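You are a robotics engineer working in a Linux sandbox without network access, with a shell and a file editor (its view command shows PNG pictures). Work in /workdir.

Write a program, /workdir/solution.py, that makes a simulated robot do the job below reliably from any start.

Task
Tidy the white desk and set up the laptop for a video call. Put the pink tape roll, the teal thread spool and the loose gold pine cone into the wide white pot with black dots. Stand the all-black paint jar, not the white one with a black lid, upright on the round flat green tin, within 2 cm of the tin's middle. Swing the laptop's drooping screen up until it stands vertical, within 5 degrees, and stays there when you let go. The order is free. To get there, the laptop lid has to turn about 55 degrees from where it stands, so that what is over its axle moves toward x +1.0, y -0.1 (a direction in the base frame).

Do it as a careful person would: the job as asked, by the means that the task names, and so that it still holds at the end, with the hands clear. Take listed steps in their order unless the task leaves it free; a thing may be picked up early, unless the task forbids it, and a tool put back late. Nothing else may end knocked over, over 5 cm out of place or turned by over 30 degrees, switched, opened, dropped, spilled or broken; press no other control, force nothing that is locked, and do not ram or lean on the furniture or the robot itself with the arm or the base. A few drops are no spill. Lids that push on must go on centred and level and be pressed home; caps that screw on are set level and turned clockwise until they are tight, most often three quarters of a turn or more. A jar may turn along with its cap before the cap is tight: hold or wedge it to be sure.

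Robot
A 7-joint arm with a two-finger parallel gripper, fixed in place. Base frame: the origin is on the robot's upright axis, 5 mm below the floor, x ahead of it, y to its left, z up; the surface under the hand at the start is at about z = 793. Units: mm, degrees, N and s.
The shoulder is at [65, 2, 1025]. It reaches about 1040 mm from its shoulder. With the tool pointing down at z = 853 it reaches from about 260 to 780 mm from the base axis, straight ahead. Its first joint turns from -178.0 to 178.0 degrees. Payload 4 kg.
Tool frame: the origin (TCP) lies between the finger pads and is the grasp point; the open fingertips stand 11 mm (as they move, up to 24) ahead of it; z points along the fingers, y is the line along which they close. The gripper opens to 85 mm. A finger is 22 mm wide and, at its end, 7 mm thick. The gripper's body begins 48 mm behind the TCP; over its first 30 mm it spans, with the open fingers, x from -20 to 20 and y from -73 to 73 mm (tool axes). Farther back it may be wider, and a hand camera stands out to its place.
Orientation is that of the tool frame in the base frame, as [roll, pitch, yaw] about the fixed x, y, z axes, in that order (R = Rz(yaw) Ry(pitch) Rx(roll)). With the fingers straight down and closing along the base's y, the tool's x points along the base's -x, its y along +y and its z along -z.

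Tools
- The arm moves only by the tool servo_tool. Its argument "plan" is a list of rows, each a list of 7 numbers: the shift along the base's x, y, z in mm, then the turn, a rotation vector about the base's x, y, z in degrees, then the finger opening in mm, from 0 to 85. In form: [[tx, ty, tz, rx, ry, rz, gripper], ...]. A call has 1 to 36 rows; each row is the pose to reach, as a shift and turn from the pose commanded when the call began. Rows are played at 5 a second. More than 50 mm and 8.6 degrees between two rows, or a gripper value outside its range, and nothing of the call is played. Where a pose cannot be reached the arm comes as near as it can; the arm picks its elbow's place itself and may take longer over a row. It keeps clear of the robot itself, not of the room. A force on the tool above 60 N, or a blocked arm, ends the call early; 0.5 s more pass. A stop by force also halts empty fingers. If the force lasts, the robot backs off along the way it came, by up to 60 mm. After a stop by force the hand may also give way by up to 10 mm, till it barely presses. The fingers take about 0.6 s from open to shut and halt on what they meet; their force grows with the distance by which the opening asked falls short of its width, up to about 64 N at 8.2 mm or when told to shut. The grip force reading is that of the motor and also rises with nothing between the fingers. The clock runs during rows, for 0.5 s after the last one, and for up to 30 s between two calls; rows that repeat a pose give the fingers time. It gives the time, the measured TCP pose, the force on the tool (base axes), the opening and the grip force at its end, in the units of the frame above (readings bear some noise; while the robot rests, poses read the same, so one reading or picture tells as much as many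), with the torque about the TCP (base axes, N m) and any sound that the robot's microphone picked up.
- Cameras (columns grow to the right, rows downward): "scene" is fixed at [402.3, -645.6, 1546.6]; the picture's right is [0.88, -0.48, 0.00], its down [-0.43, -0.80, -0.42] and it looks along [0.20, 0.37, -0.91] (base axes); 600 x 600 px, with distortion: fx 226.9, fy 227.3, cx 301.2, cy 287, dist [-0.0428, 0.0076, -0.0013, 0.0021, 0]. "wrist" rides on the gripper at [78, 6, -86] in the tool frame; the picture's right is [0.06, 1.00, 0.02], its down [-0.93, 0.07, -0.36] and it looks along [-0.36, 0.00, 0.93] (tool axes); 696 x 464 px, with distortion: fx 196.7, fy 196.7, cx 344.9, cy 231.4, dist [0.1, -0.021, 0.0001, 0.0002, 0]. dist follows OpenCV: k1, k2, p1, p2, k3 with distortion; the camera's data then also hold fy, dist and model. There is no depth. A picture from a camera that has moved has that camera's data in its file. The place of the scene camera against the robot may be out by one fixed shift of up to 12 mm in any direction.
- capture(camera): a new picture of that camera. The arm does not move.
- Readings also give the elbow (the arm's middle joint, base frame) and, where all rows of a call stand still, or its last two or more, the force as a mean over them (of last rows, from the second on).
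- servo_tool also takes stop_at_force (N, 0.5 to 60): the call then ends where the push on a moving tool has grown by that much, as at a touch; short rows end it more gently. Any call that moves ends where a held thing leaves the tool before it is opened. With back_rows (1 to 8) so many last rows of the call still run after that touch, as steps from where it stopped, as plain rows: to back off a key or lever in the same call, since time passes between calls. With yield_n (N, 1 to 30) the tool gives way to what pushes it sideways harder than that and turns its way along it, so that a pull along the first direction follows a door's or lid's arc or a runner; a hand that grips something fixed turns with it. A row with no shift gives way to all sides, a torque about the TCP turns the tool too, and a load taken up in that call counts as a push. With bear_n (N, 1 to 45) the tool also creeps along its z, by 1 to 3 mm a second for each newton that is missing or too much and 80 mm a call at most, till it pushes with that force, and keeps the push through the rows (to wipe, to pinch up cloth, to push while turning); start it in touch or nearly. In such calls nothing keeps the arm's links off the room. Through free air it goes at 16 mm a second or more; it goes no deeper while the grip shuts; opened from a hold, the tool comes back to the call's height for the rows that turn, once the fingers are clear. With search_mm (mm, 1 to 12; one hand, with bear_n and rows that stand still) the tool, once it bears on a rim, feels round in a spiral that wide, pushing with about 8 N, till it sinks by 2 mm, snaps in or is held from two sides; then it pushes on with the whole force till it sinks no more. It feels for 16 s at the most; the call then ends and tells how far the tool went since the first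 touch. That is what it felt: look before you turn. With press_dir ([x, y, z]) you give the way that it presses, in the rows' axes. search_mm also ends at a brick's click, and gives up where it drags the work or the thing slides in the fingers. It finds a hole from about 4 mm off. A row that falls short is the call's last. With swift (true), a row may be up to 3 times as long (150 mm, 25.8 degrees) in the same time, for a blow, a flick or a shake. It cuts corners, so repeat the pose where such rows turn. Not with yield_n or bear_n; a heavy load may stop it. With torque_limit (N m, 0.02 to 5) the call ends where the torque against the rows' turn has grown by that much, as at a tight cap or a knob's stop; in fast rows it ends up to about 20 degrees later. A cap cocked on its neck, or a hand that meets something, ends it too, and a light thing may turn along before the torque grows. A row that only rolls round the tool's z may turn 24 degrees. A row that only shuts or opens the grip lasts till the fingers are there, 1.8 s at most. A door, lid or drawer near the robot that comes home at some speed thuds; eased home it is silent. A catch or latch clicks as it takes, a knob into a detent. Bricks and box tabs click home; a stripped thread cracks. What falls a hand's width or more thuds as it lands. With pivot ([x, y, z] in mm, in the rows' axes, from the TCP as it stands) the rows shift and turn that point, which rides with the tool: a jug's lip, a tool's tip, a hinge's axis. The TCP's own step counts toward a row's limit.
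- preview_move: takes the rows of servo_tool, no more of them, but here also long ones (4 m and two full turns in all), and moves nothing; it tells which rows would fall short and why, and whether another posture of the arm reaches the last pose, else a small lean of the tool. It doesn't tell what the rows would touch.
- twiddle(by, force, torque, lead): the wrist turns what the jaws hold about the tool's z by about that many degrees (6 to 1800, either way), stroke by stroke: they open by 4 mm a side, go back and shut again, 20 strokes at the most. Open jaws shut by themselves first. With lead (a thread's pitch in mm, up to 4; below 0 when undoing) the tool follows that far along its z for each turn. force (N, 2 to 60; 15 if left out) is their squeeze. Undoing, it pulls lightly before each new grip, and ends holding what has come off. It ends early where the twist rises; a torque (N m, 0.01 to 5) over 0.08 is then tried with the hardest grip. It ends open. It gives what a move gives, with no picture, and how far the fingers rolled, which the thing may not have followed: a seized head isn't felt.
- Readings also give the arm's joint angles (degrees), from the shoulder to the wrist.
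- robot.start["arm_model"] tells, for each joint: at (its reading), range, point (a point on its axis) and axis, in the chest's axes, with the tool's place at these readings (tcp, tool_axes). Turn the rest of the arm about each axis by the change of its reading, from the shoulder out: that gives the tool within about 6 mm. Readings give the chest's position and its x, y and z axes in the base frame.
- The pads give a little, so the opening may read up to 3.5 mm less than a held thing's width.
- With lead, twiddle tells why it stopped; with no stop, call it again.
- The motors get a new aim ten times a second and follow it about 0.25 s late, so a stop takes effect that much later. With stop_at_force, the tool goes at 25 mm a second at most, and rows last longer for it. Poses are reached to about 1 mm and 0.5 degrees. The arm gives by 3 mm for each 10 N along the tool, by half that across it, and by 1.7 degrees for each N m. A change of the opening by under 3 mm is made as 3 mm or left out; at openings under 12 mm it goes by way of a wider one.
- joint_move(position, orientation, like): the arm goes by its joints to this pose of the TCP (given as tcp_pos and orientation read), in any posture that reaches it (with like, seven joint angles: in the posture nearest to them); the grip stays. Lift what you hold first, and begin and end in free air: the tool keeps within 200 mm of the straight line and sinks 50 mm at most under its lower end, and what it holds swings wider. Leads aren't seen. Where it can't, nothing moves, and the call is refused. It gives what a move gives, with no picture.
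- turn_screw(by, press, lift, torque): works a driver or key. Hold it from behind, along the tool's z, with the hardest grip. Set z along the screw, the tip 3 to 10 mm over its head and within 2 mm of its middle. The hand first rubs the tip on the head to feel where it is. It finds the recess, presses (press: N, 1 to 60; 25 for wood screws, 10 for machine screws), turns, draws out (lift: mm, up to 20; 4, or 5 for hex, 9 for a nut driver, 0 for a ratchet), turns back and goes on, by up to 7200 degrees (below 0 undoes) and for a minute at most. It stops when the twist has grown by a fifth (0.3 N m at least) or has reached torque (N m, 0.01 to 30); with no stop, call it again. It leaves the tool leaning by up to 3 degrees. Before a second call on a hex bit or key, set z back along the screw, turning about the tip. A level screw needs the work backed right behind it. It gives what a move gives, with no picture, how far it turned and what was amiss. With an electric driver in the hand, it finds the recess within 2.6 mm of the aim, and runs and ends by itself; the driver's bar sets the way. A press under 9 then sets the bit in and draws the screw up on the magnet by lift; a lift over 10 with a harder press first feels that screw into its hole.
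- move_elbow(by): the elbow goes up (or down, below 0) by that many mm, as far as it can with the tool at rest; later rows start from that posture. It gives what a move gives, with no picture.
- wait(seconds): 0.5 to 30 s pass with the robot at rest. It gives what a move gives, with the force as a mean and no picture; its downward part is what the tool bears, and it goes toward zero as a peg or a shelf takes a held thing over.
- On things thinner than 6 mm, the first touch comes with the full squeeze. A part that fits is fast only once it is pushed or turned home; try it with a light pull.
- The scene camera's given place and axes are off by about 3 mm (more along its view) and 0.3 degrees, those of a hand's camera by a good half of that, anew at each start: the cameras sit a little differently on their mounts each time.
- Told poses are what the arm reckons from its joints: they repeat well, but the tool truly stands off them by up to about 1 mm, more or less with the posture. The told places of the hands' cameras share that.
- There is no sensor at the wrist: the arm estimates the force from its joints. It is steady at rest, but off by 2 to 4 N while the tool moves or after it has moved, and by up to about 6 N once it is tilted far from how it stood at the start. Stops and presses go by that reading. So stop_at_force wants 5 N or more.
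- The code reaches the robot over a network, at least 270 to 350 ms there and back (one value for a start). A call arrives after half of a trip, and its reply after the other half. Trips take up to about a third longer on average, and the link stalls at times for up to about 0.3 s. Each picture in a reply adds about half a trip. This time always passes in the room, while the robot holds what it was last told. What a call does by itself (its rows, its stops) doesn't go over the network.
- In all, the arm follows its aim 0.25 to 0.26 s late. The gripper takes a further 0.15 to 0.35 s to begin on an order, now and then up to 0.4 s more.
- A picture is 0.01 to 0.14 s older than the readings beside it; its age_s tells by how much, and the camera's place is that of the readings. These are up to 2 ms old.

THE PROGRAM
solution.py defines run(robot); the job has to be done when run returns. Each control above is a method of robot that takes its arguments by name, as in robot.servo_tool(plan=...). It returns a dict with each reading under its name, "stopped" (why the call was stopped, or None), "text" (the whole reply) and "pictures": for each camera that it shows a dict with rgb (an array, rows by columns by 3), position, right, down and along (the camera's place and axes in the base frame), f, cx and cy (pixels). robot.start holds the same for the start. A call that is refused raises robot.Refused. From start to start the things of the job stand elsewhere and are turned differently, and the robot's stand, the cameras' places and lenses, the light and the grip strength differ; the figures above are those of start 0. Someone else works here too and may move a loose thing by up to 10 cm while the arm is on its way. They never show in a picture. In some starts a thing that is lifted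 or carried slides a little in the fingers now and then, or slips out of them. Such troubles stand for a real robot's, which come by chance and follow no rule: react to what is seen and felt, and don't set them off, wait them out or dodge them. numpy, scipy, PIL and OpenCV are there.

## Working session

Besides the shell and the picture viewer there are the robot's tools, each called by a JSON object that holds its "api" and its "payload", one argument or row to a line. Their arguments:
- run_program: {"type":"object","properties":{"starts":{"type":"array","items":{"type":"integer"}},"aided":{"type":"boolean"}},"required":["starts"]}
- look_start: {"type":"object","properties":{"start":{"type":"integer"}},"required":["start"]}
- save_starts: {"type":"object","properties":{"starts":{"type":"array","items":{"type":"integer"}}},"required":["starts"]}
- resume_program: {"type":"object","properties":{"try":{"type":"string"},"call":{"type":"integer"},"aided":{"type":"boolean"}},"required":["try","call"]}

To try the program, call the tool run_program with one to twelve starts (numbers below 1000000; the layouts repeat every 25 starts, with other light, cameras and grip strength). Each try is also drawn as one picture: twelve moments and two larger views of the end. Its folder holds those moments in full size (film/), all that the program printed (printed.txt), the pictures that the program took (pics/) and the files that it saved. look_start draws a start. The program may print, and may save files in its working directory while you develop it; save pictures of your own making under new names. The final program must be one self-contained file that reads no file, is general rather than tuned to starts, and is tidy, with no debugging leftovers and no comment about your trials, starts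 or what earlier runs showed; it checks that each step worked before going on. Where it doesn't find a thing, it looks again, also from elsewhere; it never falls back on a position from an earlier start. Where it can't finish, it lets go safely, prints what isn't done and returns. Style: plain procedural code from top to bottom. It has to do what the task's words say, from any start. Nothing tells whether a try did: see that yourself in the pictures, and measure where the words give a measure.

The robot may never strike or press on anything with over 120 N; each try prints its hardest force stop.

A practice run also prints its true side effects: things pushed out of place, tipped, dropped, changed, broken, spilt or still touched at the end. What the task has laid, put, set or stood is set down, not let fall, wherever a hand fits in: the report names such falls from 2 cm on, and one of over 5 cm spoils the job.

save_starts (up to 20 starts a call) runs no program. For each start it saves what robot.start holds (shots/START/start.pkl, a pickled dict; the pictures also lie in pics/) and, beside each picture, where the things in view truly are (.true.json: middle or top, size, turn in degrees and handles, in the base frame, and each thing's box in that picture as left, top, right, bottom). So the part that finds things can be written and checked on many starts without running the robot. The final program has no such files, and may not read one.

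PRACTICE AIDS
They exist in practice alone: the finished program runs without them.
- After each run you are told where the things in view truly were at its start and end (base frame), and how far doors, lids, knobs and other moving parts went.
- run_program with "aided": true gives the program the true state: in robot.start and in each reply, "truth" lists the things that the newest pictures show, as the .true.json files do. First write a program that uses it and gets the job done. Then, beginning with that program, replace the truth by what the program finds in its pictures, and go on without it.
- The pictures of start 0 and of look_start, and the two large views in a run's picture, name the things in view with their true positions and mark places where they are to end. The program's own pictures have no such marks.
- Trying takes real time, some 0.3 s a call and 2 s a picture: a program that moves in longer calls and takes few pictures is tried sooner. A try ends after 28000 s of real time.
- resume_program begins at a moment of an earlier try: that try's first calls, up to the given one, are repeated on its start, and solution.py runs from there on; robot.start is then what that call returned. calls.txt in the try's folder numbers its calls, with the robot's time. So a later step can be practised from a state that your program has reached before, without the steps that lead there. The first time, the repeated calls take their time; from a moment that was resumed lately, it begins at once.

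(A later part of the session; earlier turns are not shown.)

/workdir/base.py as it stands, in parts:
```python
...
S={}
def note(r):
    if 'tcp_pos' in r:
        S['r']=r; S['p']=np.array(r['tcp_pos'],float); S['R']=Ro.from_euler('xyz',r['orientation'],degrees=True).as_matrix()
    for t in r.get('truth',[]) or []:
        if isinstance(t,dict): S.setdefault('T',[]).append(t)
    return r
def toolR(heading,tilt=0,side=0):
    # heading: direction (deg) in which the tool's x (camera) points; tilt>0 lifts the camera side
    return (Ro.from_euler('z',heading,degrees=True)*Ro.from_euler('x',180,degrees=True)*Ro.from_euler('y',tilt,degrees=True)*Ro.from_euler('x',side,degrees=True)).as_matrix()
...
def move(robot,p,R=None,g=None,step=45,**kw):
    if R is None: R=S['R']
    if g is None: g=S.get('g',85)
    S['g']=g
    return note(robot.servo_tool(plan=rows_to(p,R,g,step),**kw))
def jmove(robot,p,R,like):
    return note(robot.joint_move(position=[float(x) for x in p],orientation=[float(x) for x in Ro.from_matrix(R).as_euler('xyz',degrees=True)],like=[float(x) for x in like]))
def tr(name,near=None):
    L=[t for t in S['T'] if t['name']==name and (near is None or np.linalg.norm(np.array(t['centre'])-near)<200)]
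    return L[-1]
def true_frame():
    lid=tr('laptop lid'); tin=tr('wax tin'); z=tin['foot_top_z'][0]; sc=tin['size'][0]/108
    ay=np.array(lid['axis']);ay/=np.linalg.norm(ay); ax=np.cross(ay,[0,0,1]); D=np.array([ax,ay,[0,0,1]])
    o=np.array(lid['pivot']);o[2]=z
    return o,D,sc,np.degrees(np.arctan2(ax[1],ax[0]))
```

```bash
cd /workdir; head -20 runs/006_start100/printed.txt | cut -c1-220; head -20 runs/006_start110/printed.txt | cut -c1-220
```

```text
pre [436.7, -205.8, 1061.9] [2.2, 0.1, -1.3] 0.0 29.1 [46.3, -39.2, 74.0, 140.4, -35.0, -5.9, 75.9] None 
under [501.7, -211.4, 1016.0] [1.2, -0.2, -0.4] 0.0 29.2 [72.0, -46.7, 89.7, 138.8, -31.9, -23.9, 76.6] None 
35 [516.3, -212.8, 1036.0] [-1.3, 1.0, -1.1] 0.0 25.5 [71.9, -42.5, 89.3, 134.9, -34.7, -18.6, 75.9] None 
40 [530.2, -214.4, 1052.1] [0.2, -0.5, -14.6] 0.0 28.6 [72.5, -37.9, 90.1, 131.3, -37.3, -13.9, 75.2] None 
45 [543.6, -215.0, 1071.7] [2.3, 0.4, -0.6] 0.0 29.4 [73.0, -37.1, 89.2, 129.1, -37.5, -13.3, 74.4] None 
50 [561.6, -217.1, 1086.9] [2.4, 0.4, -1.7] 0.0 29.2 [75.1, -31.8, 92.5, 124.4, -40.3, -7.3, 73.6] None 
{'name': 'laptop lid', 'centre': [681.0, -228.0, 970.0], 'moves': 'turns', 'axis': [0.09, 1.0, 0.0], 'pivot': [800.0, -238.0, 892.0], 'now': 33.1, 'shut_open': [0.0, 125.0]}
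55 [577.0, -217.7, 1100.1] [2.0, -1.2, -1.3] 0.0 29.2 [77.4, -29.4, 94.9, 121.3, -41.2, -4.8, 72.9] None 
60 [596.3, -220.9, 1111.3] [3.5, -1.6, -0.9] 0.0 29.1 [81.6, -27.2, 99.4, 117.4, -42.1, -2.0, 72.1] None 
65 [615.9, -220.9, 1122.8] [2.9, -0.1, -0.7] 0.0 29.0 [87.3, -23.9, 106.1, 113.2, -43.2, 2.0, 70.4] None 
70 [635.6, -223.6, 1130.4] [1.6, 0.8, -0.5] 0.0 29.2 [93.4, -23.3, 112.3, 109.4, -43.1, 4.1, 68.8] None 
{'name': 'laptop lid', 'centre': [681.0, -228.0, 970.0], 'moves': 'turns', 'axis': [0.09, 1.0, 0.0], 'pivot': [800.0, -238.0, 892.0], 'now': 33.1, 'shut_open': [0.0, 125.0]}
75 [657.5, -225.8, 1138.3] [2.7, -0.8, -0.3] 0.0 28.8 [101.7, -22.0, 121.1, 105.1, -42.1, 6.7, 66.0] None 
80 [678.2, -227.1, 1143.4] [2.7, -1.2, -0.1] 0.0 28.5 [108.4, -22.6, 127.3, 101.5, -40.5, 7.6, 63.6] None 
85 [700.1, -230.1, 1145.7] [2.7, -0.2, -1.8] 0.0 29.0 [116.3, -23.3, 136.0, 97.0, -43.3, 10.6, 64.9] None 
90 [722.3, -230.6, 1146.6] [2.5, -0.2, -1.1] 0.0 28.9 [123.1, -24.5, 142.3, 93.2, -40.4, 11.2, 60.5] None 
{'name': 'laptop lid', 'centre': [681.0, -228.0, 970.0], 'moves': 'turns', 'axis': [0.09, 1.0, 0.0], 'pivot': [800.0, -238.0, 892.0], 'now': 33.1, 'shut_open': [0.0, 125.0]}
{'name': 'laptop lid', 'centre': [681.0, -228.0, 970.0], 'moves': 'turns', 'axis': [0.09, 1.0, 0.0], 'pivot': [800.0, -238.0, 892.0], 'now': 33.1, 'shut_open': [0.0, 125.0]}
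touch [415.9, 48.7, 808.9] [0.9, 0.0, 2.7] 70.8 0.1 [54.0, 49.1, 72.4, 123.2, -59.6, 56.6, 48.1] stopped in row 9: the force on the tool changed by as much as was asked; the commanded pose now lies on the row's line, as 
[ 752. -234.  793.] t: 46.0
pre [429.2, -203.3, 994.6] [-0.8, 0.6, -1.4] 0.0 64.0 [59.2, -40.9, 79.9, 144.9, -54.0, -22.0, 89.0] None 
under [443.5, -206.0, 977.1] [0.1, 2.0, -3.1] 0.0 64.9 [107.1, -101.7, 26.6, 145.1, -77.9, -117.4, 123.4] None 
35 [467.0, -208.9, 958.4] [-0.6, 1.4, -2.7] 0.0 64.4 [109.7, -108.3, 28.9, 144.9, -68.5, -117.3, 130.4] None 
40 [530.9, -215.4, 923.0] [-6.2, 3.7, 0.3] 0.0 70.6 [102.3, -113.0, 55.4, 142.4, -45.3, -95.2, 132.0] None 
45 [546.8, -217.2, 935.9] [-0.1, 0.6, -3.7] 0.0 64.2 [102.3, -108.5, 57.8, 139.6, -46.0, -91.7, 128.8] None 
50 [558.3, -220.0, 949.7] [0.3, 1.9, -3.5] 0.0 64.4 [103.4, -105.7, 57.0, 137.0, -47.6, -91.1, 128.5] None 
{'name': 'laptop lid', 'centre': [665.0, -236.0, 845.0], 'moves': 'turns', 'axis': [0.19, 0.98, 0.0], 'pivot': [771.0, -256.0, 780.0], 'now': 31.4, 'shut_open': [0.0, 125.0]}
55 [574.1, -223.0, 961.0] [-1.5, 1.6, -4.3] 0.0 64.7 [104.6, -104.8, 55.9, 133.7, -48.6, -89.5, 130.1] None 
60 [589.6, -225.8, 972.6] [-0.8, 1.7, -3.6] 0.0 64.2 [106.6, -103.1, 55.4, 130.9, -48.3, -89.8, 130.4] None 
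65 [606.1, -228.2, 981.3] [0.0, 2.4, -4.1] 0.0 64.4 [107.7, -101.9, 55.6, 127.9, -48.2, -88.1, 130.7] None 
70 [624.0, -232.1, 990.7] [-1.1, 0.3, -2.8] 0.0 64.5 [109.3, -101.0, 54.6, 123.8, -49.2, -87.0, 132.9] None 
{'name': 'laptop lid', 'centre': [665.0, -236.0, 845.0], 'moves': 'turns', 'axis': [0.19, 0.98, 0.0], 'pivot': [771.0, -256.0, 780.0], 'now': 31.4, 'shut_open': [0.0, 125.0]}
75 [642.5, -235.0, 994.9] [-0.2, 2.3, -2.9] 0.0 65.1 [110.9, -99.8, 55.8, 120.8, -47.9, -85.8, 133.1] None 
80 [660.4, -238.9, 999.9] [-0.7, 1.0, -4.2] 0.0 64.3 [112.2, -99.7, 55.7, 117.5, -47.4, -84.1, 134.6] None 
85 [679.6, -242.1, 1003.2] [-0.7, 1.3, -2.7] 0.0 64.6 [113.9, -99.3, 55.8, 113.8, -47.0, -82.7, 136.2] None 
90 [698.9, -245.5, 1003.7] [-0.9, 1.5, -3.4] 0.0 64.9 [115.2, -98.7, 56.7, 110.2, -46.5, -80.5, 137.1] None 
{'name': 'laptop lid', 'centre': [665.0, -236.0, 845.0], 'moves': 'turns', 'axis': [0.19, 0.98, 0.0], 'pivot': [771.0, -256.0, 780.0], 'now': 31.4, 'shut_open': [0.0, 125.0]}
{'name': 'laptop lid', 'centre': [665.0, -236.0, 845.0], 'moves': 'turns', 'axis': [0.19, 0.98, 0.0], 'pivot': [771.0, -256.0, 780.0], 'now': 31.4, 'shut_open': [0.0, 125.0]}
touch [437.5, 41.4, 709.1] [-1.3, -0.3, 0.5] 70.4 0.2 [140.1, -78.6, 105.2, 121.5, -92.1, -71.2, 89.8] stopped in row 10: the force on the tool changed by as much as was asked; the commanded pose now lies on the row's li
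[ 728. -251.  693.] t: 51.0
```

View /workdir/runs/006_start110/film.png

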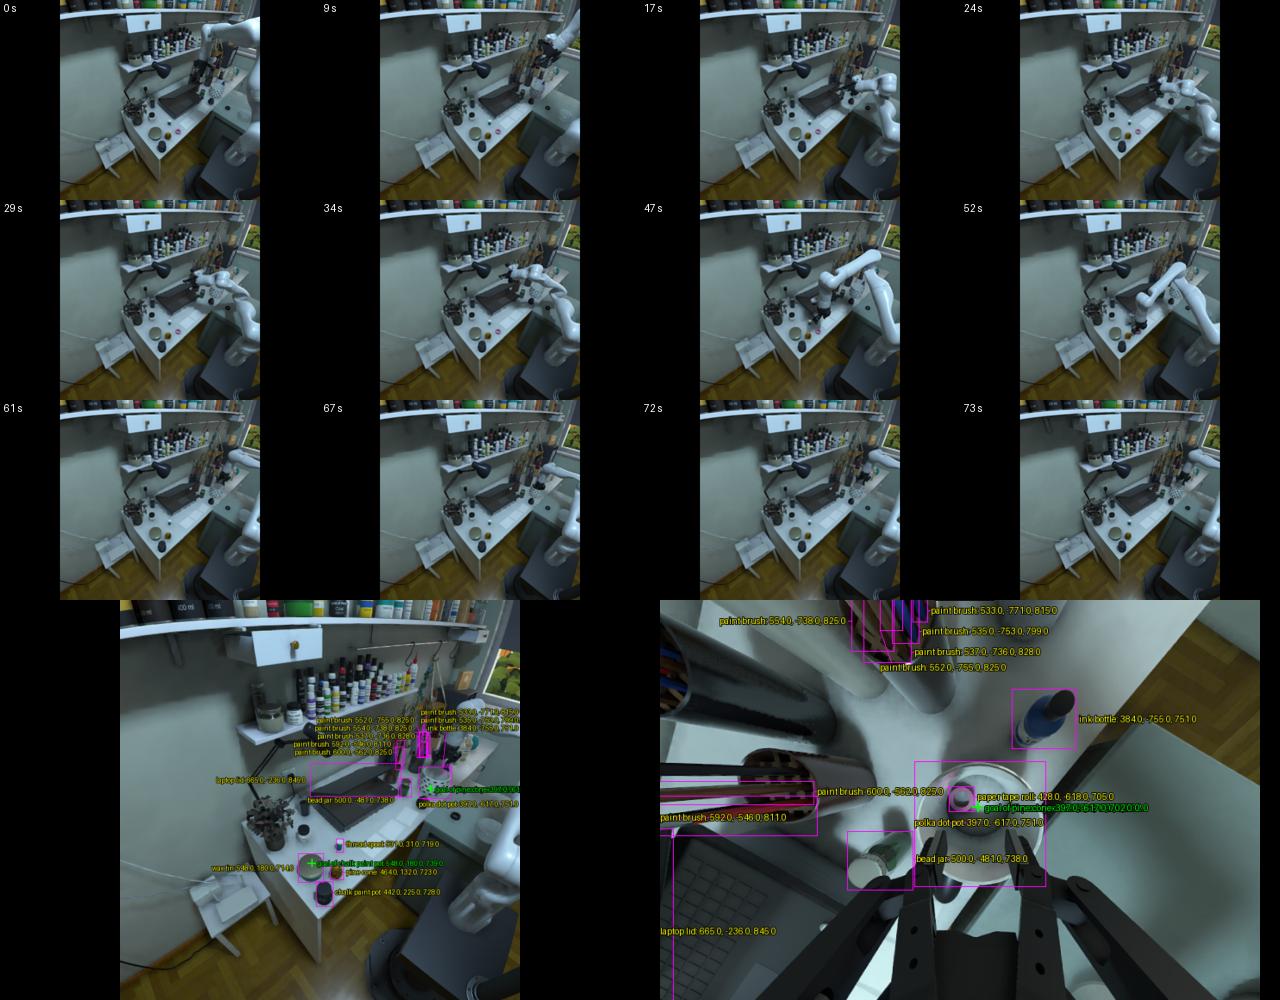

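```bash
cd /workdir; cat >> base.py <<'E'
def pr(n):
    r=S['r']; print(n,r['tcp_pos'],r['ft_force'],r['finger_gap'],r['grip_force'],np.round(r['joint angles']).astype(int),(r['stopped'] or '')[:60],r.get('sound',''))
def lidinfo():
    t=tr('laptop lid'); print('     ',t['centre'],t['pivot'],t['now'],[(u['centre'],u['tilt']) for u in S['r']['truth'] if u['name'] in('laptop','laptop riser')])
E
cat base.py > solution.py; cat >> solution.py <<'E'
def run(robot):
    r=note(robot.start)
    o,D,sc,yaw=true_frame(); piv=np.array(tr('laptop lid')['pivot'])
    jmove(robot,np.array([420,-140,1180])@D,toolR(yaw,30),[-yaw+20,0,0,85,0,65,10])
    R=toolR(yaw,62); tip=R@[11,0,24]
    def at(a,rad,off=0):
        a=np.radians(a); return piv+np.array([-rad*np.cos(a)-(3.5+off)*np.sin(a),0,rad*np.sin(a)-(3.5+off)*np.cos(a)])@D-tip
    rc=284*sc-30
    move(robot,at(35,rc+60,25),R,0); pr('pre'); note(robot.capture(camera='wrist'))
    move(robot,at(35,rc,25),R,0); pr('under');lidinfo()
    for a in (33,35,36,37,38,39,40,41,42,44,46,48,50):
        move(robot,at(a,rc),R,0,step=2); pr(a); lidinfo()
        if a in(40,44): note(robot.capture(camera='scene')); lidinfo()
E
```

```text
(no output)
```

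{"api": "run_program", "payload": {
  "starts": [100,5,8],
  "aided": true
}}

```text
start 100: the program ran to its end; ended at 39 s after 19 calls; force stops 0; side effects: the hand isn't clear of laptop lid; picture: runs/007_start100/film.png
truly, at the start (base frame, mm): paper tape roll middle [416.0, 48.0, 801.0], turned 151.0 degrees; polka dot pot middle [432.0, -683.0, 858.0], turned 84.0 degrees; thread spool middle [372.0, 181.0, 822.0], turned 11.0 degrees; pine cone middle [494.0, 121.0, 826.0], turned 2.0 degrees; chalk paint pot middle [444.0, 203.0, 832.0], turned 153.0 degrees; wax tin middle [546.0, 240.0, 817.0], turned -107.0 degrees; laptop lid middle [636.0, -223.0, 974.0], turned to 35.0 degrees (shut 0.0, open 125.0); note slip middle [403.0, -81.0, 793.0], its own corners [[362.0, -15.0, 793.0], [360.0, -146.0, 793.0], [444.0, -147.0, 793.0], [446.0, -16.0, 793.0]], 100% lying open; laptop middle [610.0, -221.0, 879.0], turned -95.0 degrees; note slip middle [400.0, -228.0, 793.0], its own corners [[355.0, -165.0, 793.0], [362.0, -296.0, 793.0], [446.0, -291.0, 793.0], [439.0, -160.0, 793.0]], 100% lying open; laptop riser middle [608.0, -221.0, 831.0], turned -95.0 degrees; laptop power key middle [485.0, -395.0, 889.0], slid to -0.0 (shut 0.0, open 3.0)
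truly, at the end (base frame, mm): paper tape roll middle [416.0, 48.0, 801.0], turned 151.0 degrees; polka dot pot middle [432.0, -683.0, 858.0], turned 84.0 degrees; thread spool middle [372.0, 181.0, 822.0], turned 11.0 degrees; pine cone middle [494.0, 121.0, 826.0], turned 2.0 degrees; chalk paint pot middle [444.0, 203.0, 832.0], turned 153.0 degrees; wax tin middle [546.0, 240.0, 817.0], turned -107.0 degrees; laptop lid middle [684.0, -228.0, 975.0], turned to 35.4 degrees (shut 0.0, open 125.0); laptop middle [658.0, -226.0, 879.0], turned -95.0 degrees; laptop riser middle [608.0, -221.0, 831.0], turned -95.0 degrees; laptop power key middle [534.0, -400.0, 889.0], slid to -0.0 (shut 0.0, open 3.0); note slip middle [400.0, -228.0, 793.0], its own corners [[355.0, -165.0, 793.0], [362.0, -296.0, 793.0], [446.0, -291.0, 793.0], [439.0, -160.0, 793.0]], 100% lying open; note slip middle [403.0, -81.0, 793.0], its own corners [[362.0, -15.0, 793.0], [360.0, -146.0, 793.0], [444.0, -147.0, 793.0], [446.0, -16.0, 793.0]], 100% lying open; acrylic paint bottle middle [827.0, -207.0, 1337.0], turned -107.0 degrees; acrylic paint bottle middle [828.0, -251.0, 1337.0], turned -97.0 degrees; note slip middle [398.0, -375.0, 793.0], its own corners [[348.0, -315.0, 793.0], [364.0, -445.0, 793.0], [447.0, -435.0, 793.0], [431.0, -305.0, 793.0]], 100% lying open; acrylic paint bottle middle [832.0, -157.0, 1337.0], turned -83.0 degrees
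truly, parts that move: laptop lid turns from 0 (shut) to 125 (open) degrees: 35 at the start, 35 to 35.4 on the way, 35.4 at the end; laptop power key slides from 0 (shut) to 3 (open) mm: -0 at the start, -0 to -0 on the way, -0 at the end
892.0] 35.0 [([610.0, -221.0, 879.0], 0)]
35 [517.1, -212.8, 1035.6] [1.2, -0.8, -2.8] 0.0 27.6 [ 72 -45  87 135 -42 -21  83]  
      [636.0, -223.0, 974.0] [752.0, -234.0, 892.0] 35.0 [([610.0, -221.0, 879.0], 0)]
36 [517.4, -212.6, 1036.0] [-1.8, 0.3, -4.2] 0.0 26.2 [ 72 -44  88 135 -42 -20  83]  
      [636.0, -223.0, 974.0] [752.0, -234.0, 892.0] 35.0 [([610.0, -221.0, 879.0], 0)]
37 [522.5, -213.3, 1046.9] [0.8, -0.7, -16.7] 0.0 25.7 [ 72 -42  87 134 -43 -19  83]  
      [652.0, -225.0, 975.0] [767.0, -235.0, 892.0] 35.2 [([625.0, -223.0, 880.0], 1)]
38 [523.7, -213.1, 1048.5] [-1.1, 0.0, -14.5] 0.0 26.0 [ 72 -42  87 133 -43 -18  83]  
      [654.0, -225.0, 976.0] [769.0, -235.0, 892.0] 35.2 [([626.0, -223.0, 880.0], 1)]
39 [527.5, -214.5, 1050.4] [-0.1, 0.2, -14.9] 0.0 26.0 [ 73 -42  88 132 -43 -18  83]  
      [657.0, -226.0, 976.0] [771.0, -235.0, 891.0] 35.2 [([629.0, -223.0, 881.0], 1)]
40 [529.9, -213.5, 1054.5] [2.3, 0.2, -10.4] 0.0 26.1 [ 73 -42  87 132 -44 -18  83]  
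      [673.0, -227.0, 975.0] [789.0, -236.0, 892.0] 35.4 [([647.0, -225.0, 879.0], 0)]
      [673.0, -227.0, 975.0] [789.0, -237.0, 892.0] 35.4 [([647.0, -225.0, 879.0], 0)]
41 [531.5, -214.5, 1057.3] [-2.2, -0.4, -0.6] 0.0 25.7 [ 73 -41  87 132 -44 -18  83]  
      [674.0, -227.0, 975.0] [790.0, -237.0, 892.0] 35.4 [([648.0, -225.0, 879.0], 0), ([608.0, -221.0, 831.0], 0)]
42 [534.9, -214.4, 1060.1] [-1.9, -1.1, -1.2] 0.0 25.9 [ 73 -40  88 130 -45 -16  83]  
      [676.0, -228.0, 975.0] [792.0, -237.0, 892.0] 35.4 [([649.0, -225.0, 879.0], 0), ([608.0, -221.0, 831.0], 0)]
44 [541.7, -214.6, 1067.9] [-2.7, 0.5, -2.0] 0.0 25.7 [ 73 -38  88 129 -46 -14  83]  
      [679.0, -228.0, 975.0] [794.0, -237.0, 892.0] 35.4 [([652.0, -226.0, 879.0], 0), ([608.0, -221.0, 831.0], 0)]
      [679.0, -228.0, 975.0] [795.0, -237.0, 892.0] 35.4 [([652.0, -226.0, 879.0], 0), ([608.0, -221.0, 831.0], 0)]
46 [547.3, -215.5, 1073.6] [-2.7, 1.3, -1.3] 0.0 25.3 [ 74 -37  89 128 -47 -12  83]  
      [681.0, -228.0, 975.0] [797.0, -238.0, 892.0] 35.4 [([655.0, -226.0, 879.0], 0), ([608.0, -221.0, 831.0], 0)]
48 [555.0, -216.3, 1081.1] [-0.5, 0.5, -0.6] 0.0 26.3 [ 74 -34  90 126 -48 -10  83]  
      [684.0, -228.0, 975.0] [800.0, -238.0, 892.0] 35.4 [([657.0, -226.0, 879.0], 0), ([608.0, -221.0, 831.0], 0)]
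50 [561.1, -217.6, 1084.9] [2.7, -0.2, -0.7] 0.0 27.3 [ 75 -35  90 125 -47 -11  82]  
      [684.0, -228.0, 975.0] [800.0, -238.0, 892.0] 35.4 [([658.0, -226.0, 879.0], 0), ([608.0, -221.0, 831.0], 0)]

start 5: the program ran to its end; ended at 34 s after 19 calls; force stops 0; side effects: laptop lid is still touched; picture: runs/007_start5/film.png
truly, at the start (base frame, mm): paper tape roll middle [620.0, 110.0, 814.0], turned 5.0 degrees; polka dot pot middle [587.0, -611.0, 873.0], turned 164.0 degrees; thread spool middle [440.0, 202.0, 836.0], turned 146.0 degrees; pine cone middle [519.0, 187.0, 841.0], turned 34.0 degrees; chalk paint pot middle [430.0, 281.0, 846.0], turned 97.0 degrees; wax tin middle [597.0, 316.0, 831.0], turned -69.0 degrees; laptop lid middle [733.0, -153.0, 992.0], turned to 35.0 degrees (shut 0.0, open 125.0); note slip middle [482.0, -28.0, 807.0], its own corners [[435.0, 36.0, 807.0], [444.0, -98.0, 807.0], [529.0, -92.0, 807.0], [520.0, 41.0, 807.0]], 100% lying open
truly, at the end (base frame, mm): paper tape roll middle [620.0, 110.0, 814.0], turned 5.0 degrees; polka dot pot middle [587.0, -611.0, 873.0], turned 164.0 degrees; thread spool middle [440.0, 202.0, 836.0], turned 146.0 degrees; pine cone middle [519.0, 187.0, 841.0], turned 34.0 degrees; chalk paint pot middle [430.0, 281.0, 846.0], turned 97.0 degrees; wax tin middle [597.0, 316.0, 831.0], turned -69.0 degrees; laptop lid middle [760.0, -153.0, 1020.0], turned to 50.1 degrees (shut 0.0, open 125.0); laptop middle [707.0, -153.0, 895.0], turned -90.0 degrees; laptop riser middle [703.0, -153.0, 846.0], turned -90.0 degrees; note slip middle [492.0, -178.0, 807.0], its own corners [[441.0, -117.0, 807.0], [459.0, -250.0, 807.0], [544.0, -238.0, 807.0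], [525.0, -106.0, 807.0]], 100% lying open; acrylic paint bottle middle [924.0, -120.0, 1361.0], turned -103.0 degrees; acrylic paint bottle middle [928.0, -164.0, 1361.0], turned -92.0 degrees; note slip middle [482.0, -28.0, 807.0], its own corners [[435.0, 36.0, 807.0], [444.0, -98.0, 807.0], [529.0, -92.0, 807.0], [520.0, 41.0, 807.0]], 100% lying open; acrylic paint bottle middle [924.0, -68.0, 1361.0], turned -79.0 degrees; note slip middle [502.0, -327.0, 807.0], its own corners [[447.0, -271.0, 807.0], [474.0, -401.0, 807.0], [558.0, -384.0, 807.0], [530.0, -253.0, 807.0]], 100% lying open; acrylic paint bottle middle [916.0, -22.0, 1361.0], turned -117.0 degrees
truly, parts that move: laptop lid turns from 0 (shut) to 125 (open) degrees: 35 at the start, 35 to 50.1 on the way, 50.1 at the end; laptop power key slides from 0 (shut) to 3 (open) mm: -0 at the start, -0 to -0 on the way, -0 at the end
, 3.7] 0.0 53.5 [  -8   15   26  123 -115   36  130]  
      [733.0, -153.0, 992.0] [852.0, -153.0, 909.0] 35.0 [([707.0, -153.0, 895.0], 0), ([703.0, -153.0, 846.0], 0)]
37 [616.8, -153.1, 1063.4] [-2.6, 2.8, -3.3] 0.0 53.4 [  -7   14   26  122 -116   34  130]  
      [736.0, -153.0, 996.0] [853.0, -153.0, 909.0] 36.9 [([707.0, -153.0, 895.0], 0), ([703.0, -153.0, 846.0], 0)]
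38 [618.7, -153.3, 1066.6] [-1.2, 1.9, -4.4] 0.0 53.8 [  -7   14   25  122 -114   34  129]  
      [738.0, -153.0, 998.0] [853.0, -153.0, 909.0] 37.8 [([707.0, -153.0, 895.0], 0), ([703.0, -153.0, 846.0], 0)]
39 [622.4, -153.3, 1071.1] [-1.4, 0.2, -2.9] 0.0 53.9 [  -7   14   25  121 -113   33  127]  
      [740.0, -153.0, 1001.0] [853.0, -153.0, 909.0] 39.1 [([707.0, -153.0, 895.0], 0), ([703.0, -153.0, 846.0], 0)]
40 [624.9, -153.3, 1074.2] [0.1, 1.5, -4.2] 0.0 53.4 [  -8   14   25  120 -112   34  126]  
      [741.0, -153.0, 1002.0] [853.0, -153.0, 909.0] 40.0 [([707.0, -153.0, 895.0], 0), ([703.0, -153.0, 846.0], 0)]
      [741.0, -153.0, 1002.0] [853.0, -153.0, 909.0] 40.0 [([707.0, -153.0, 895.0], 0), ([703.0, -153.0, 846.0], 0)]
41 [628.5, -153.2, 1078.3] [0.3, -0.6, -3.7] 0.0 54.1 [  -7   14   25  119 -111   32  124]  
      [743.0, -153.0, 1005.0] [853.0, -153.0, 909.0] 41.2 [([707.0, -153.0, 895.0], 0), ([703.0, -153.0, 846.0], 0)]
42 [630.2, -153.3, 1080.8] [1.0, 0.3, -4.3] 0.0 54.0 [  -7   14   25  118 -110   32  123]  
      [744.0, -153.0, 1006.0] [853.0, -153.0, 909.0] 41.9 [([707.0, -153.0, 895.0], 0), ([703.0, -153.0, 846.0], 0)]
44 [636.6, -153.3, 1087.7] [1.9, -0.7, -4.8] 0.0 53.9 [  -7   14   24  117 -108   31  120]  
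      [748.0, -153.0, 1010.0] [853.0, -153.0, 909.0] 43.9 [([707.0, -153.0, 895.0], 0), ([703.0, -153.0, 846.0], 0)]
      [748.0, -153.0, 1010.0] [853.0, -153.0, 909.0] 43.9 [([707.0, -153.0, 895.0], 0), ([703.0, -153.0, 846.0], 0)]
46 [643.3, -153.2, 1094.6] [1.1, 1.4, -4.9] 0.0 53.6 [  -7   14   24  116 -106   30  118]  
      [752.0, -153.0, 1014.0] [853.0, -153.0, 909.0] 46.1 [([707.0, -153.0, 895.0], 0), ([703.0, -153.0, 846.0], 0)]
48 [649.5, -153.0, 1101.6] [1.1, 0.9, -5.6] 0.0 53.8 [  -7   14   24  114 -103   30  114]  
      [756.0, -153.0, 1017.0] [853.0, -153.0, 909.0] 48.1 [([707.0, -153.0, 895.0], 0), ([703.0, -153.0, 846.0], 0)]
50 [656.5, -152.9, 1107.7] [-0.2, -1.0, -3.5] 0.0 53.8 [  -7   14   23  112 -101   30  112]  
      [759.0, -153.0, 1020.0] [853.0, -153.0, 909.0] 50.1 [([707.0, -153.0, 895.0], 0), ([703.0, -153.0, 846.0], 0)]

start 8: the program ran to its end; ended at 35 s after 19 calls; force stops 0; side effects: laptop lid is still touched; picture: runs/007_start8/film.png
truly, at the start (base frame, mm): paper tape roll middle [497.0, 123.0, 795.0], turned 0.0 degrees; polka dot pot middle [583.0, -581.0, 854.0], turned -76.0 degrees; thread spool middle [431.0, 213.0, 817.0], turned 113.0 degrees; pine cone middle [570.0, 208.0, 821.0], turned 75.0 degrees; chalk paint pot middle [440.0, 368.0, 827.0], turned -116.0 degrees; wax tin middle [593.0, 353.0, 812.0], turned -85.0 degrees; laptop lid middle [717.0, -111.0, 968.0], turned to 35.0 degrees (shut 0.0, open 125.0); note slip middle [470.0, 14.0, 788.0], its own corners [[424.0, 77.0, 788.0], [432.0, -55.0, 788.0], [516.0, -50.0, 788.0], [509.0, 82.0, 788.0]], 100% lying open
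truly, at the end (base frame, mm): paper tape roll middle [497.0, 123.0, 795.0], turned 0.0 degrees; polka dot pot middle [583.0, -581.0, 854.0], turned -76.0 degrees; thread spool middle [431.0, 213.0, 817.0], turned 113.0 degrees; pine cone middle [570.0, 208.0, 821.0], turned 75.0 degrees; chalk paint pot middle [440.0, 368.0, 827.0], turned -116.0 degrees; wax tin middle [593.0, 353.0, 812.0], turned -85.0 degrees; laptop lid middle [746.0, -112.0, 995.0], turned to 49.7 degrees (shut 0.0, open 125.0); laptop middle [695.0, -112.0, 872.0], turned -91.0 degrees; laptop riser middle [687.0, -111.0, 825.0], turned -91.0 degrees; note slip middle [479.0, -134.0, 788.0], its own corners [[429.0, -74.0, 788.0], [446.0, -205.0, 788.0], [529.0, -194.0, 788.0], [512.0, -63.0, 788.0]], 100% lying open; note slip middle [470.0, 14.0, 788.0], its own corners [[424.0, 77.0, 788.0], [432.0, -55.0, 788.0], [516.0, -50.0, 788.0], [509.0, 82.0, 788.0]], 100% lying open; acrylic paint bottle middle [906.0, -81.0, 1338.0], turned -103.0 degrees; acrylic paint bottle middle [910.0, -124.0, 1338.0], turned -93.0 degrees; note slip middle [488.0, -282.0, 788.0], its own corners [[433.0, -225.0, 788.0], [459.0, -355.0, 788.0], [542.0, -338.0, 788.0], [516.0, -208.0, 788.0]], 100% lying open; acrylic paint bottle middle [907.0, -29.0, 1338.0], turned -79.0 degrees; acrylic paint bottle middle [899.0, 16.0, 1338.0], turned -118.0 degrees
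truly, parts that move: laptop lid turns from 0 (shut) to 125 (open) degrees: 35 at the start, 35 to 49.7 on the way, 49.7 at the end; laptop power key slides from 0 (shut) to 3 (open) mm: -0 at the start, -0 to -0 on the way, -0 at the end
0.9, -3.2] 0.0 56.7 [   5   15   33  131 -130   36  141]  
      [718.0, -111.0, 969.0] [835.0, -113.0, 886.0] 35.5 [([691.0, -111.0, 872.0], 0), ([687.0, -111.0, 825.0], 0)]
37 [602.3, -111.1, 1039.0] [-4.5, -1.5, -7.0] 0.0 57.1 [   5   15   33  130 -129   36  141]  
      [721.0, -111.0, 972.0] [836.0, -112.0, 886.0] 37.1 [([692.0, -111.0, 872.0], 0), ([687.0, -111.0, 825.0], 0)]
38 [604.4, -110.5, 1042.5] [-2.7, -1.1, -7.5] 0.0 56.5 [   5   14   33  129 -128   35  140]  
      [723.0, -111.0, 974.0] [836.0, -112.0, 886.0] 38.0 [([692.0, -111.0, 872.0], 0), ([687.0, -111.0, 825.0], 0)]
39 [606.8, -109.2, 1047.6] [-2.6, -1.3, -6.4] 0.0 53.6 [   6   14   33  129 -129   34  140]  
      [725.0, -111.0, 977.0] [836.0, -112.0, 886.0] 39.3 [([692.0, -111.0, 872.0], 0), ([687.0, -111.0, 825.0], 0)]
40 [610.3, -108.8, 1051.3] [-4.8, 2.5, -6.6] 0.0 57.2 [   6   14   32  128 -129   33  140]  
      [727.0, -111.0, 979.0] [836.0, -112.0, 886.0] 40.3 [([693.0, -111.0, 872.0], 0), ([687.0, -111.0, 825.0], 0)]
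      [727.0, -111.0, 979.0] [836.0, -112.0, 886.0] 40.3 [([693.0, -111.0, 872.0], 0), ([687.0, -111.0, 825.0], 0)]
41 [612.8, -110.1, 1052.9] [-5.7, 4.0, -6.6] 0.0 56.6 [   5   14   32  127 -126   32  136]  
      [729.0, -112.0, 979.0] [838.0, -113.0, 886.0] 40.7 [([694.0, -111.0, 872.0], 0), ([687.0, -111.0, 825.0], 0)]
42 [616.2, -110.7, 1056.7] [-4.5, 4.6, -6.5] 0.0 57.1 [   5   14   32  126 -125   32  135]  
      [731.0, -112.0, 981.0] [838.0, -113.0, 886.0] 41.8 [([694.0, -111.0, 872.0], 0), ([687.0, -111.0, 825.0], 0)]
44 [621.6, -111.3, 1062.8] [-3.5, 2.8, -8.3] 0.0 56.8 [   5   13   31  125 -124   30  134]  
      [734.0, -112.0, 985.0] [838.0, -113.0, 886.0] 43.6 [([695.0, -112.0, 872.0], 0), ([687.0, -111.0, 825.0], 0)]
      [734.0, -112.0, 985.0] [838.0, -113.0, 886.0] 43.6 [([695.0, -112.0, 872.0], 0), ([687.0, -111.0, 825.0], 0)]
46 [627.8, -111.7, 1069.7] [-3.6, 3.0, -7.7] 0.0 56.7 [   5   13   31  123 -123   29  132]  
      [738.0, -112.0, 988.0] [838.0, -113.0, 886.0] 45.6 [([695.0, -112.0, 872.0], 0), ([687.0, -111.0, 825.0], 0)]
48 [633.9, -112.1, 1076.0] [-3.2, 1.3, -5.5] 0.0 57.2 [   5   13   30  122 -121   28  129]  
      [741.0, -112.0, 992.0] [838.0, -113.0, 886.0] 47.5 [([695.0, -112.0, 872.0], 0), ([687.0, -111.0, 825.0], 0)]
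50 [640.9, -111.8, 1082.7] [-4.3, 0.4, -5.4] 0.0 57.0 [   5   13   29  120 -118   26  126]  
      [746.0, -112.0, 995.0] [838.0, -113.0, 886.0] 49.7 [([695.0, -112.0, 872.0], 0), ([687.0, -111.0, 825.0], 0)]
```

```bash
cd /workdir; cat >> base.py <<'E'
def path(robot,poses,**kw):
    rows=[[*map(float,np.array(p)-S['p']),*map(float,Ro.from_matrix(R@S['R'].T).as_rotvec(degrees=True)),float(g)] for p,R,g in poses]
    S['g']=poses[-1][2]
    return note(robot.servo_tool(plan=rows,**kw))
E
cat base.py > solution.py; cat >> solution.py <<'E'
def run(robot):
    r=note(robot.start)
    o,D,sc,yaw=true_frame(); piv=np.array(tr('laptop lid')['pivot'])
    jmove(robot,np.array([460,-200,1180])@D,toolR(yaw+15,40),[-yaw+25,0,0,85,0,65,10])
    R=toolR(yaw+15,60); tip=R@[11,0,24]
    def at(a,rad,off=0):
        a=np.radians(a); return piv+np.array([-rad*np.cos(a)-(3.5+off)*np.sin(a),0,rad*np.sin(a)-(3.5+off)*np.cos(a)])@D-tip
    R2=toolR(yaw,15); top=at(35,170,-7)+tip-R2@[-11,0,24]
    move(robot,top+[0,0,100],R2,0);move(robot,top+[0,0,25],R2,0); move(robot,top+[0,0,10],R2,0,step=3); f0=np.array(S['r']['ft_force'])
    move(robot,top+[-6,0,-10],R2,0,step=2); f1=np.array(S['r']['ft_force']); f=D@(f1-f0); a0=tr('laptop lid')['now']
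    print('close',f,'tau-g %.2f'%((f[0]*np.sin(.58)+f[2]*np.cos(.58))*.170),a0,'sc %.2f'%sc)
    move(robot,top+[0,0,120],R2,0)
    piv=np.array(tr('laptop lid')['pivot']); rc=284*sc-14
    move(robot,at(35,rc+70,0),R,0);move(robot,at(a0,rc+40,20),R,0);move(robot,at(a0,rc,20),R,0); move(robot,at(a0,rc,8),R,0,step=3);f0=np.array(S['r']['ft_force'])
    a=a0-1.5; s=''
    for b in (38,45,55,65,75,90):
        path(robot,[(at(x,rc),R,0) for x in np.linspace(a,b,8)[1:]]); a=b; t=tr('laptop lid'); f=D@(S['r']['ft_force']-f0); sl=(D@(t['pivot']-piv))[0]
        s+=f"{t['now']:.0f}/{sl:.0f}mm({f[0]:.0f},{f[2]:.0f}) "
        if sl>15: break
    print(s)
E
```

```text
(no output)
```

{"api": "run_program", "payload": {
  "starts": [0,25,50,100],
  "aided": true
}}

```text
start 0: the program ran to its end; ended at 38 s after 16 calls; force stops 0; side effects: laptop lid is still touched; picture: runs/008_start0/film.png
truly, at the start (base frame, mm): paper tape roll middle [416.0, 48.0, 801.0], turned 151.0 degrees; polka dot pot middle [432.0, -683.0, 858.0], turned 84.0 degrees; thread spool middle [372.0, 181.0, 822.0], turned 11.0 degrees; pine cone middle [494.0, 121.0, 826.0], turned 2.0 degrees; chalk paint pot middle [444.0, 203.0, 832.0], turned 153.0 degrees; wax tin middle [546.0, 240.0, 817.0], turned -107.0 degrees; laptop lid middle [636.0, -223.0, 974.0], turned to 35.0 degrees (shut 0.0, open 125.0); note slip middle [403.0, -81.0, 793.0], its own corners [[362.0, -15.0, 793.0], [360.0, -146.0, 793.0], [444.0, -147.0, 793.0], [446.0, -16.0, 793.0]], 100% lying open
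truly, at the end (base frame, mm): paper tape roll middle [416.0, 48.0, 801.0], turned 151.0 degrees; polka dot pot middle [432.0, -683.0, 858.0], turned 84.0 degrees; thread spool middle [372.0, 181.0, 822.0], turned 11.0 degrees; pine cone middle [494.0, 121.0, 826.0], turned 2.0 degrees; chalk paint pot middle [444.0, 203.0, 832.0], turned 153.0 degrees; wax tin middle [546.0, 240.0, 817.0], turned -107.0 degrees; laptop lid middle [754.0, -234.0, 1035.0], turned to 89.8 degrees (shut 0.0, open 125.0); acrylic paint bottle middle [828.0, -251.0, 1337.0], turned -97.0 degrees; acrylic paint bottle middle [827.0, -207.0, 1337.0], turned -107.0 degrees; acrylic paint bottle middle [832.0, -157.0, 1337.0], turned -83.0 degrees; acrylic paint bottle middle [829.0, -342.0, 1337.0], turned -64.0 degrees; acrylic paint bottle middle [828.0, -111.0, 1337.0], turned -122.0 degrees; acrylic paint bottle middle [880.0, -195.0, 1348.0], turned -62.0 degrees; acrylic paint bottle middle [883.0, -279.0, 1348.0], turned -83.0 degrees; acrylic paint bottle middle [828.0, -393.0, 1337.0], turned -115.0 degrees; acrylic paint bottle middle [832.0, -67.0, 1337.0], turned -123.0 degrees
truly, parts that move: laptop lid turns from 0 (shut) to 125 (open) degrees: 35 at the start, 31.1 to 89.8 on the way, 89.8 at the end; laptop power key slides from 0 (shut) to 3 (open) mm: -0 at the start, -0 to -0 on the way, -0 at the end
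close [2.6 1.8 2.3] tau-g 0.57 31.2 sc 1.00
38/1mm(-2,-5) 46/1mm(-1,-3) 55/1mm(-1,-3) 65/2mm(-4,-2) 75/2mm(-4,0) 90/2mm(-3,2)

start 25: the program ran to its end; ended at 29 s after 12 calls; force stops 0; side effects: none; picture: runs/008_start25/film.png
truly, at the start (base frame, mm): paper tape roll middle [416.0, 48.0, 801.0], turned 151.0 degrees; polka dot pot middle [432.0, -683.0, 858.0], turned 84.0 degrees; thread spool middle [372.0, 181.0, 822.0], turned 11.0 degrees; pine cone middle [494.0, 121.0, 826.0], turned 2.0 degrees; chalk paint pot middle [444.0, 203.0, 832.0], turned 153.0 degrees; wax tin middle [546.0, 240.0, 817.0], turned -107.0 degrees; laptop lid middle [636.0, -223.0, 974.0], turned to 35.0 degrees (shut 0.0, open 125.0); chalk paint pot middle [656.0, 146.0, 832.0], turned -91.0 degrees
truly, at the end (base frame, mm): paper tape roll middle [416.0, 48.0, 801.0], turned 151.0 degrees; polka dot pot middle [432.0, -683.0, 858.0], turned 84.0 degrees; thread spool middle [372.0, 181.0, 822.0], turned 11.0 degrees; pine cone middle [494.0, 121.0, 826.0], turned 2.0 degrees; chalk paint pot middle [444.0, 203.0, 832.0], turned 153.0 degrees; wax tin middle [546.0, 240.0, 817.0], turned -107.0 degrees; laptop lid middle [645.0, -224.0, 950.0], turned to 24.1 degrees (shut 0.0, open 125.0); laptop middle [632.0, -223.0, 879.0], turned -95.0 degrees; laptop riser middle [608.0, -221.0, 831.0], turned -95.0 degrees; note slip middle [400.0, -228.0, 793.0], its own corners [[355.0, -165.0, 793.0], [362.0, -296.0, 793.0], [446.0, -291.0, 793.0], [439.0, -160.0, 793.0]], 100% lying open; note slip middle [403.0, -81.0, 793.0], its own corners [[362.0, -15.0, 793.0], [360.0, -146.0, 793.0], [444.0, -147.0, 793.0], [446.0, -16.0, 793.0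]], 100% lying open; note slip middle [398.0, -375.0, 793.0], its own corners [[348.0, -315.0, 793.0], [364.0, -445.0, 793.0], [447.0, -435.0, 793.0], [431.0, -305.0, 793.0]], 100% lying open; bead jar middle [515.0, -506.0, 844.0], turned -146.0 degrees; acrylic paint bottle middle [827.0, -207.0, 1337.0], turned -107.0 degrees; acrylic paint bottle middle [828.0, -251.0, 1337.0], turned -97.0 degrees; acrylic paint bottle middle [832.0, -157.0, 1337.0], turned -83.0 degrees
truly, parts that move: laptop lid turns from 0 (shut) to 125 (open) degrees: 35 at the start, 24.1 to 35 on the way, 24.1 at the end; laptop power key slides from 0 (shut) to 3 (open) mm: -0 at the start, -0 to -0 on the way, -0 at the end
close [ 5.  -3.8 17.7] tau-g 2.98 34.9 sc 1.00
35/2mm(-6,-12) 24/22mm(-1,1)

start 50: the program ran to its end; ended at 40 s after 16 calls; force stops 0; side effects: laptop lid is still touched; picture: runs/008_start50/film.png
truly, at the start (base frame, mm): paper tape roll middle [416.0, 48.0, 801.0], turned 151.0 degrees; polka dot pot middle [432.0, -683.0, 858.0], turned 84.0 degrees; thread spool middle [372.0, 181.0, 822.0], turned 11.0 degrees; pine cone middle [494.0, 121.0, 826.0], turned 2.0 degrees; chalk paint pot middle [444.0, 203.0, 832.0], turned 153.0 degrees; wax tin middle [546.0, 239.0, 817.0], turned -108.0 degrees; laptop lid middle [636.0, -224.0, 974.0], turned to 35.0 degrees (shut 0.0, open 125.0); note slip middle [403.0, -81.0, 793.0], its own corners [[362.0, -15.0, 793.0], [359.0, -146.0, 793.0], [443.0, -147.0, 793.0], [446.0, -16.0, 793.0]], 100% lying open
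truly, at the end (base frame, mm): paper tape roll middle [416.0, 48.0, 801.0], turned 151.0 degrees; polka dot pot middle [432.0, -683.0, 858.0], turned 84.0 degrees; thread spool middle [372.0, 181.0, 822.0], turned 11.0 degrees; pine cone middle [494.0, 121.0, 826.0], turned 2.0 degrees; chalk paint pot middle [444.0, 203.0, 832.0], turned 153.0 degrees; wax tin middle [546.0, 239.0, 817.0], turned -108.0 degrees; laptop lid middle [753.0, -234.0, 1035.0], turned to 90.1 degrees (shut 0.0, open 125.0); acrylic paint bottle middle [828.0, -251.0, 1337.0], turned -97.0 degrees; acrylic paint bottle middle [827.0, -208.0, 1337.0], turned -107.0 degrees; acrylic paint bottle middle [832.0, -157.0, 1337.0], turned -83.0 degrees; acrylic paint bottle middle [829.0, -342.0, 1337.0], turned -65.0 degrees; acrylic paint bottle middle [828.0, -112.0, 1337.0], turned -122.0 degrees; acrylic paint bottle middle [880.0, -195.0, 1348.0], turned -63.0 degrees; acrylic paint bottle middle [883.0, -279.0, 1348.0], turned -83.0 degrees; acrylic paint bottle middle [827.0, -393.0, 1337.0], turned -115.0 degrees; acrylic paint bottle middle [832.0, -67.0, 1337.0], turned -123.0 degrees
truly, parts that move: laptop lid turns from 0 (shut) to 125 (open) degrees: 35 at the start, 31.5 to 90.1 on the way, 90.1 at the end; laptop power key slides from 0 (shut) to 3 (open) mm: -0 at the start, -0 to -0 on the way, -0 at the end
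close [ 1.9 -0.4  0.7] tau-g 0.28 31.5 sc 1.00
38/0mm(-6,-7) 45/0mm(-6,-7) 55/0mm(-5,-7) 65/0mm(-4,-6) 75/0mm(-5,-4) 90/0mm(-7,-4)

start 100: the program ran to its end; ended at 30 s after 12 calls; force stops 0; side effects: none; picture: runs/008_start100/film.png
truly, at the start (base frame, mm): paper tape roll middle [416.0, 48.0, 801.0], turned 151.0 degrees; polka dot pot middle [432.0, -683.0, 858.0], turned 84.0 degrees; thread spool middle [372.0, 181.0, 822.0], turned 11.0 degrees; pine cone middle [494.0, 121.0, 826.0], turned 2.0 degrees; chalk paint pot middle [444.0, 203.0, 832.0], turned 153.0 degrees; wax tin middle [546.0, 240.0, 817.0], turned -107.0 degrees; laptop lid middle [636.0, -223.0, 974.0], turned to 35.0 degrees (shut 0.0, open 125.0); note slip middle [403.0, -81.0, 793.0], its own corners [[362.0, -15.0, 793.0], [360.0, -146.0, 793.0], [444.0, -147.0, 793.0], [446.0, -16.0, 793.0]], 100% lying open; laptop middle [610.0, -221.0, 879.0], turned -95.0 degrees; note slip middle [400.0, -228.0, 793.0], its own corners [[355.0, -165.0, 793.0], [362.0, -296.0, 793.0], [446.0, -291.0, 793.0], [439.0, -160.0, 793.0]], 100% lying open; laptop riser middle [608.0, -221.0, 831.0], turned -95.0 degrees; laptop power key middle [485.0, -395.0, 889.0], slid to -0.0 (shut 0.0, open 3.0)
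truly, at the end (base frame, mm): paper tape roll middle [416.0, 48.0, 801.0], turned 151.0 degrees; polka dot pot middle [432.0, -683.0, 858.0], turned 84.0 degrees; thread spool middle [372.0, 181.0, 822.0], turned 11.0 degrees; pine cone middle [494.0, 121.0, 826.0], turned 2.0 degrees; chalk paint pot middle [444.0, 203.0, 832.0], turned 153.0 degrees; wax tin middle [546.0, 240.0, 817.0], turned -107.0 degrees; laptop lid middle [649.0, -225.0, 958.0], turned to 27.4 degrees (shut 0.0, open 125.0); laptop middle [633.0, -223.0, 879.0], turned -95.0 degrees; laptop riser middle [608.0, -221.0, 831.0], turned -95.0 degrees; laptop power key middle [509.0, -398.0, 889.0], slid to -0.0 (shut 0.0, open 3.0); note slip middle [400.0, -228.0, 793.0], its own corners [[355.0, -165.0, 793.0], [362.0, -296.0, 793.0], [446.0, -291.0, 793.0], [439.0, -160.0, 793.0]], 100% lying open; note slip middle [403.0, -81.0, 793.0], its own corners [[362.0, -15.0, 793.0], [360.0, -146.0, 793.0], [444.0, -147.0, 793.0], [446.0, -16.0, 793.0]], 100% lying open; note slip middle [398.0, -375.0, 793.0], its own corners [[348.0, -315.0, 793.0], [364.0, -445.0, 793.0], [447.0, -435.0, 793.0], [431.0, -305.0, 793.0]], 100% lying open; bead jar middle [515.0, -506.0, 844.0], turned -146.0 degrees; acrylic paint bottle middle [827.0, -207.0, 1337.0], turned -107.0 degrees; acrylic paint bottle middle [828.0, -251.0, 1337.0], turned -97.0 degrees
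truly, parts that move: laptop lid turns from 0 (shut) to 125 (open) degrees: 35 at the start, 27.4 to 35 on the way, 27.4 at the end; laptop power key slides from 0 (shut) to 3 (open) mm: -0 at the start, -0 to -0 on the way, -0 at the end
close [ 5.4 -2.  15.6] tau-g 2.72 34.9 sc 1.00
35/5mm(-2,-15) 27/24mm(-1,-1)
```

```bash
cd /workdir; cat base.py > solution.py; cat >> solution.py <<'E'
def run(robot):
    r=note(robot.start)
    o,D,sc,yaw=true_frame(); piv=np.array(tr('laptop lid')['pivot'])
    jmove(robot,np.array([460,-200,1180])@D,toolR(yaw,30),[-yaw+25,0,0,85,0,65,10])
    F=lambda: D@(np.array(S['r']['ft_force'])-f0)
    R=toolR(yaw,35); b=piv+np.array([-250*sc,0,-3])@D-R@[-11,0,24]
    move(robot,b+[-80,0,160]@D,R,0); move(robot,b+[-10,0,20]@D,R,0); move(robot,b+[0,0,6],R,0,step=3); f0=np.array(S['r']['ft_force'])
    move(robot,b+[0,0,-6],R,0,step=2); s=f'press {F()} z {(S["p"]-b)[2]:.1f}'
    move(robot,b+[-12,0,-6]@D,R,0,step=1.5); s+=f' pull {F()} {(D@(tr("laptop lid")["pivot"]-piv))[0]:.0f}'
    move(robot,b+[4,0,-6]@D,R,0,step=1.5); s+=f' push {F()} {(D@(tr("laptop lid")["pivot"]-piv))[0]:.0f}'
    print(s)
    move(robot,b+[-10,0,20]@D,R,0);move(robot,b+[-80,0,240]@D,R,0)
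    piv=np.array(tr('laptop lid')['pivot'])
    R2=toolR(yaw,15)
    def at(a,rad,off=0):
        a=np.radians(a); return piv+np.array([-rad*np.cos(a)+(3.5+off)*np.sin(a),0,rad*np.sin(a)+(3.5+off)*np.cos(a)])@D-R2@[-11,0,24]
    rc=190
    move(robot,at(35,rc)+[0,0,110],R2,0);move(robot,at(35,rc,20),R2,0); move(robot,at(35,rc,8),R2,0,step=3); f0=np.array(S['r']['ft_force']); s=''
    for a in(33,31,29,26):
        move(robot,at(a,rc),R2,0,step=2); f=F(); an=tr('laptop lid')['now']; s+=' %.1f:%.2f'%(an,(f[0]*np.sin(np.radians(an))+f[2]*np.cos(np.radians(an)))*rc/1000)
    print('sc %.2f'%sc,s,F(),(D@(tr("laptop lid")["pivot"]-piv))[0].round())
E
```

```text
(no output)
```

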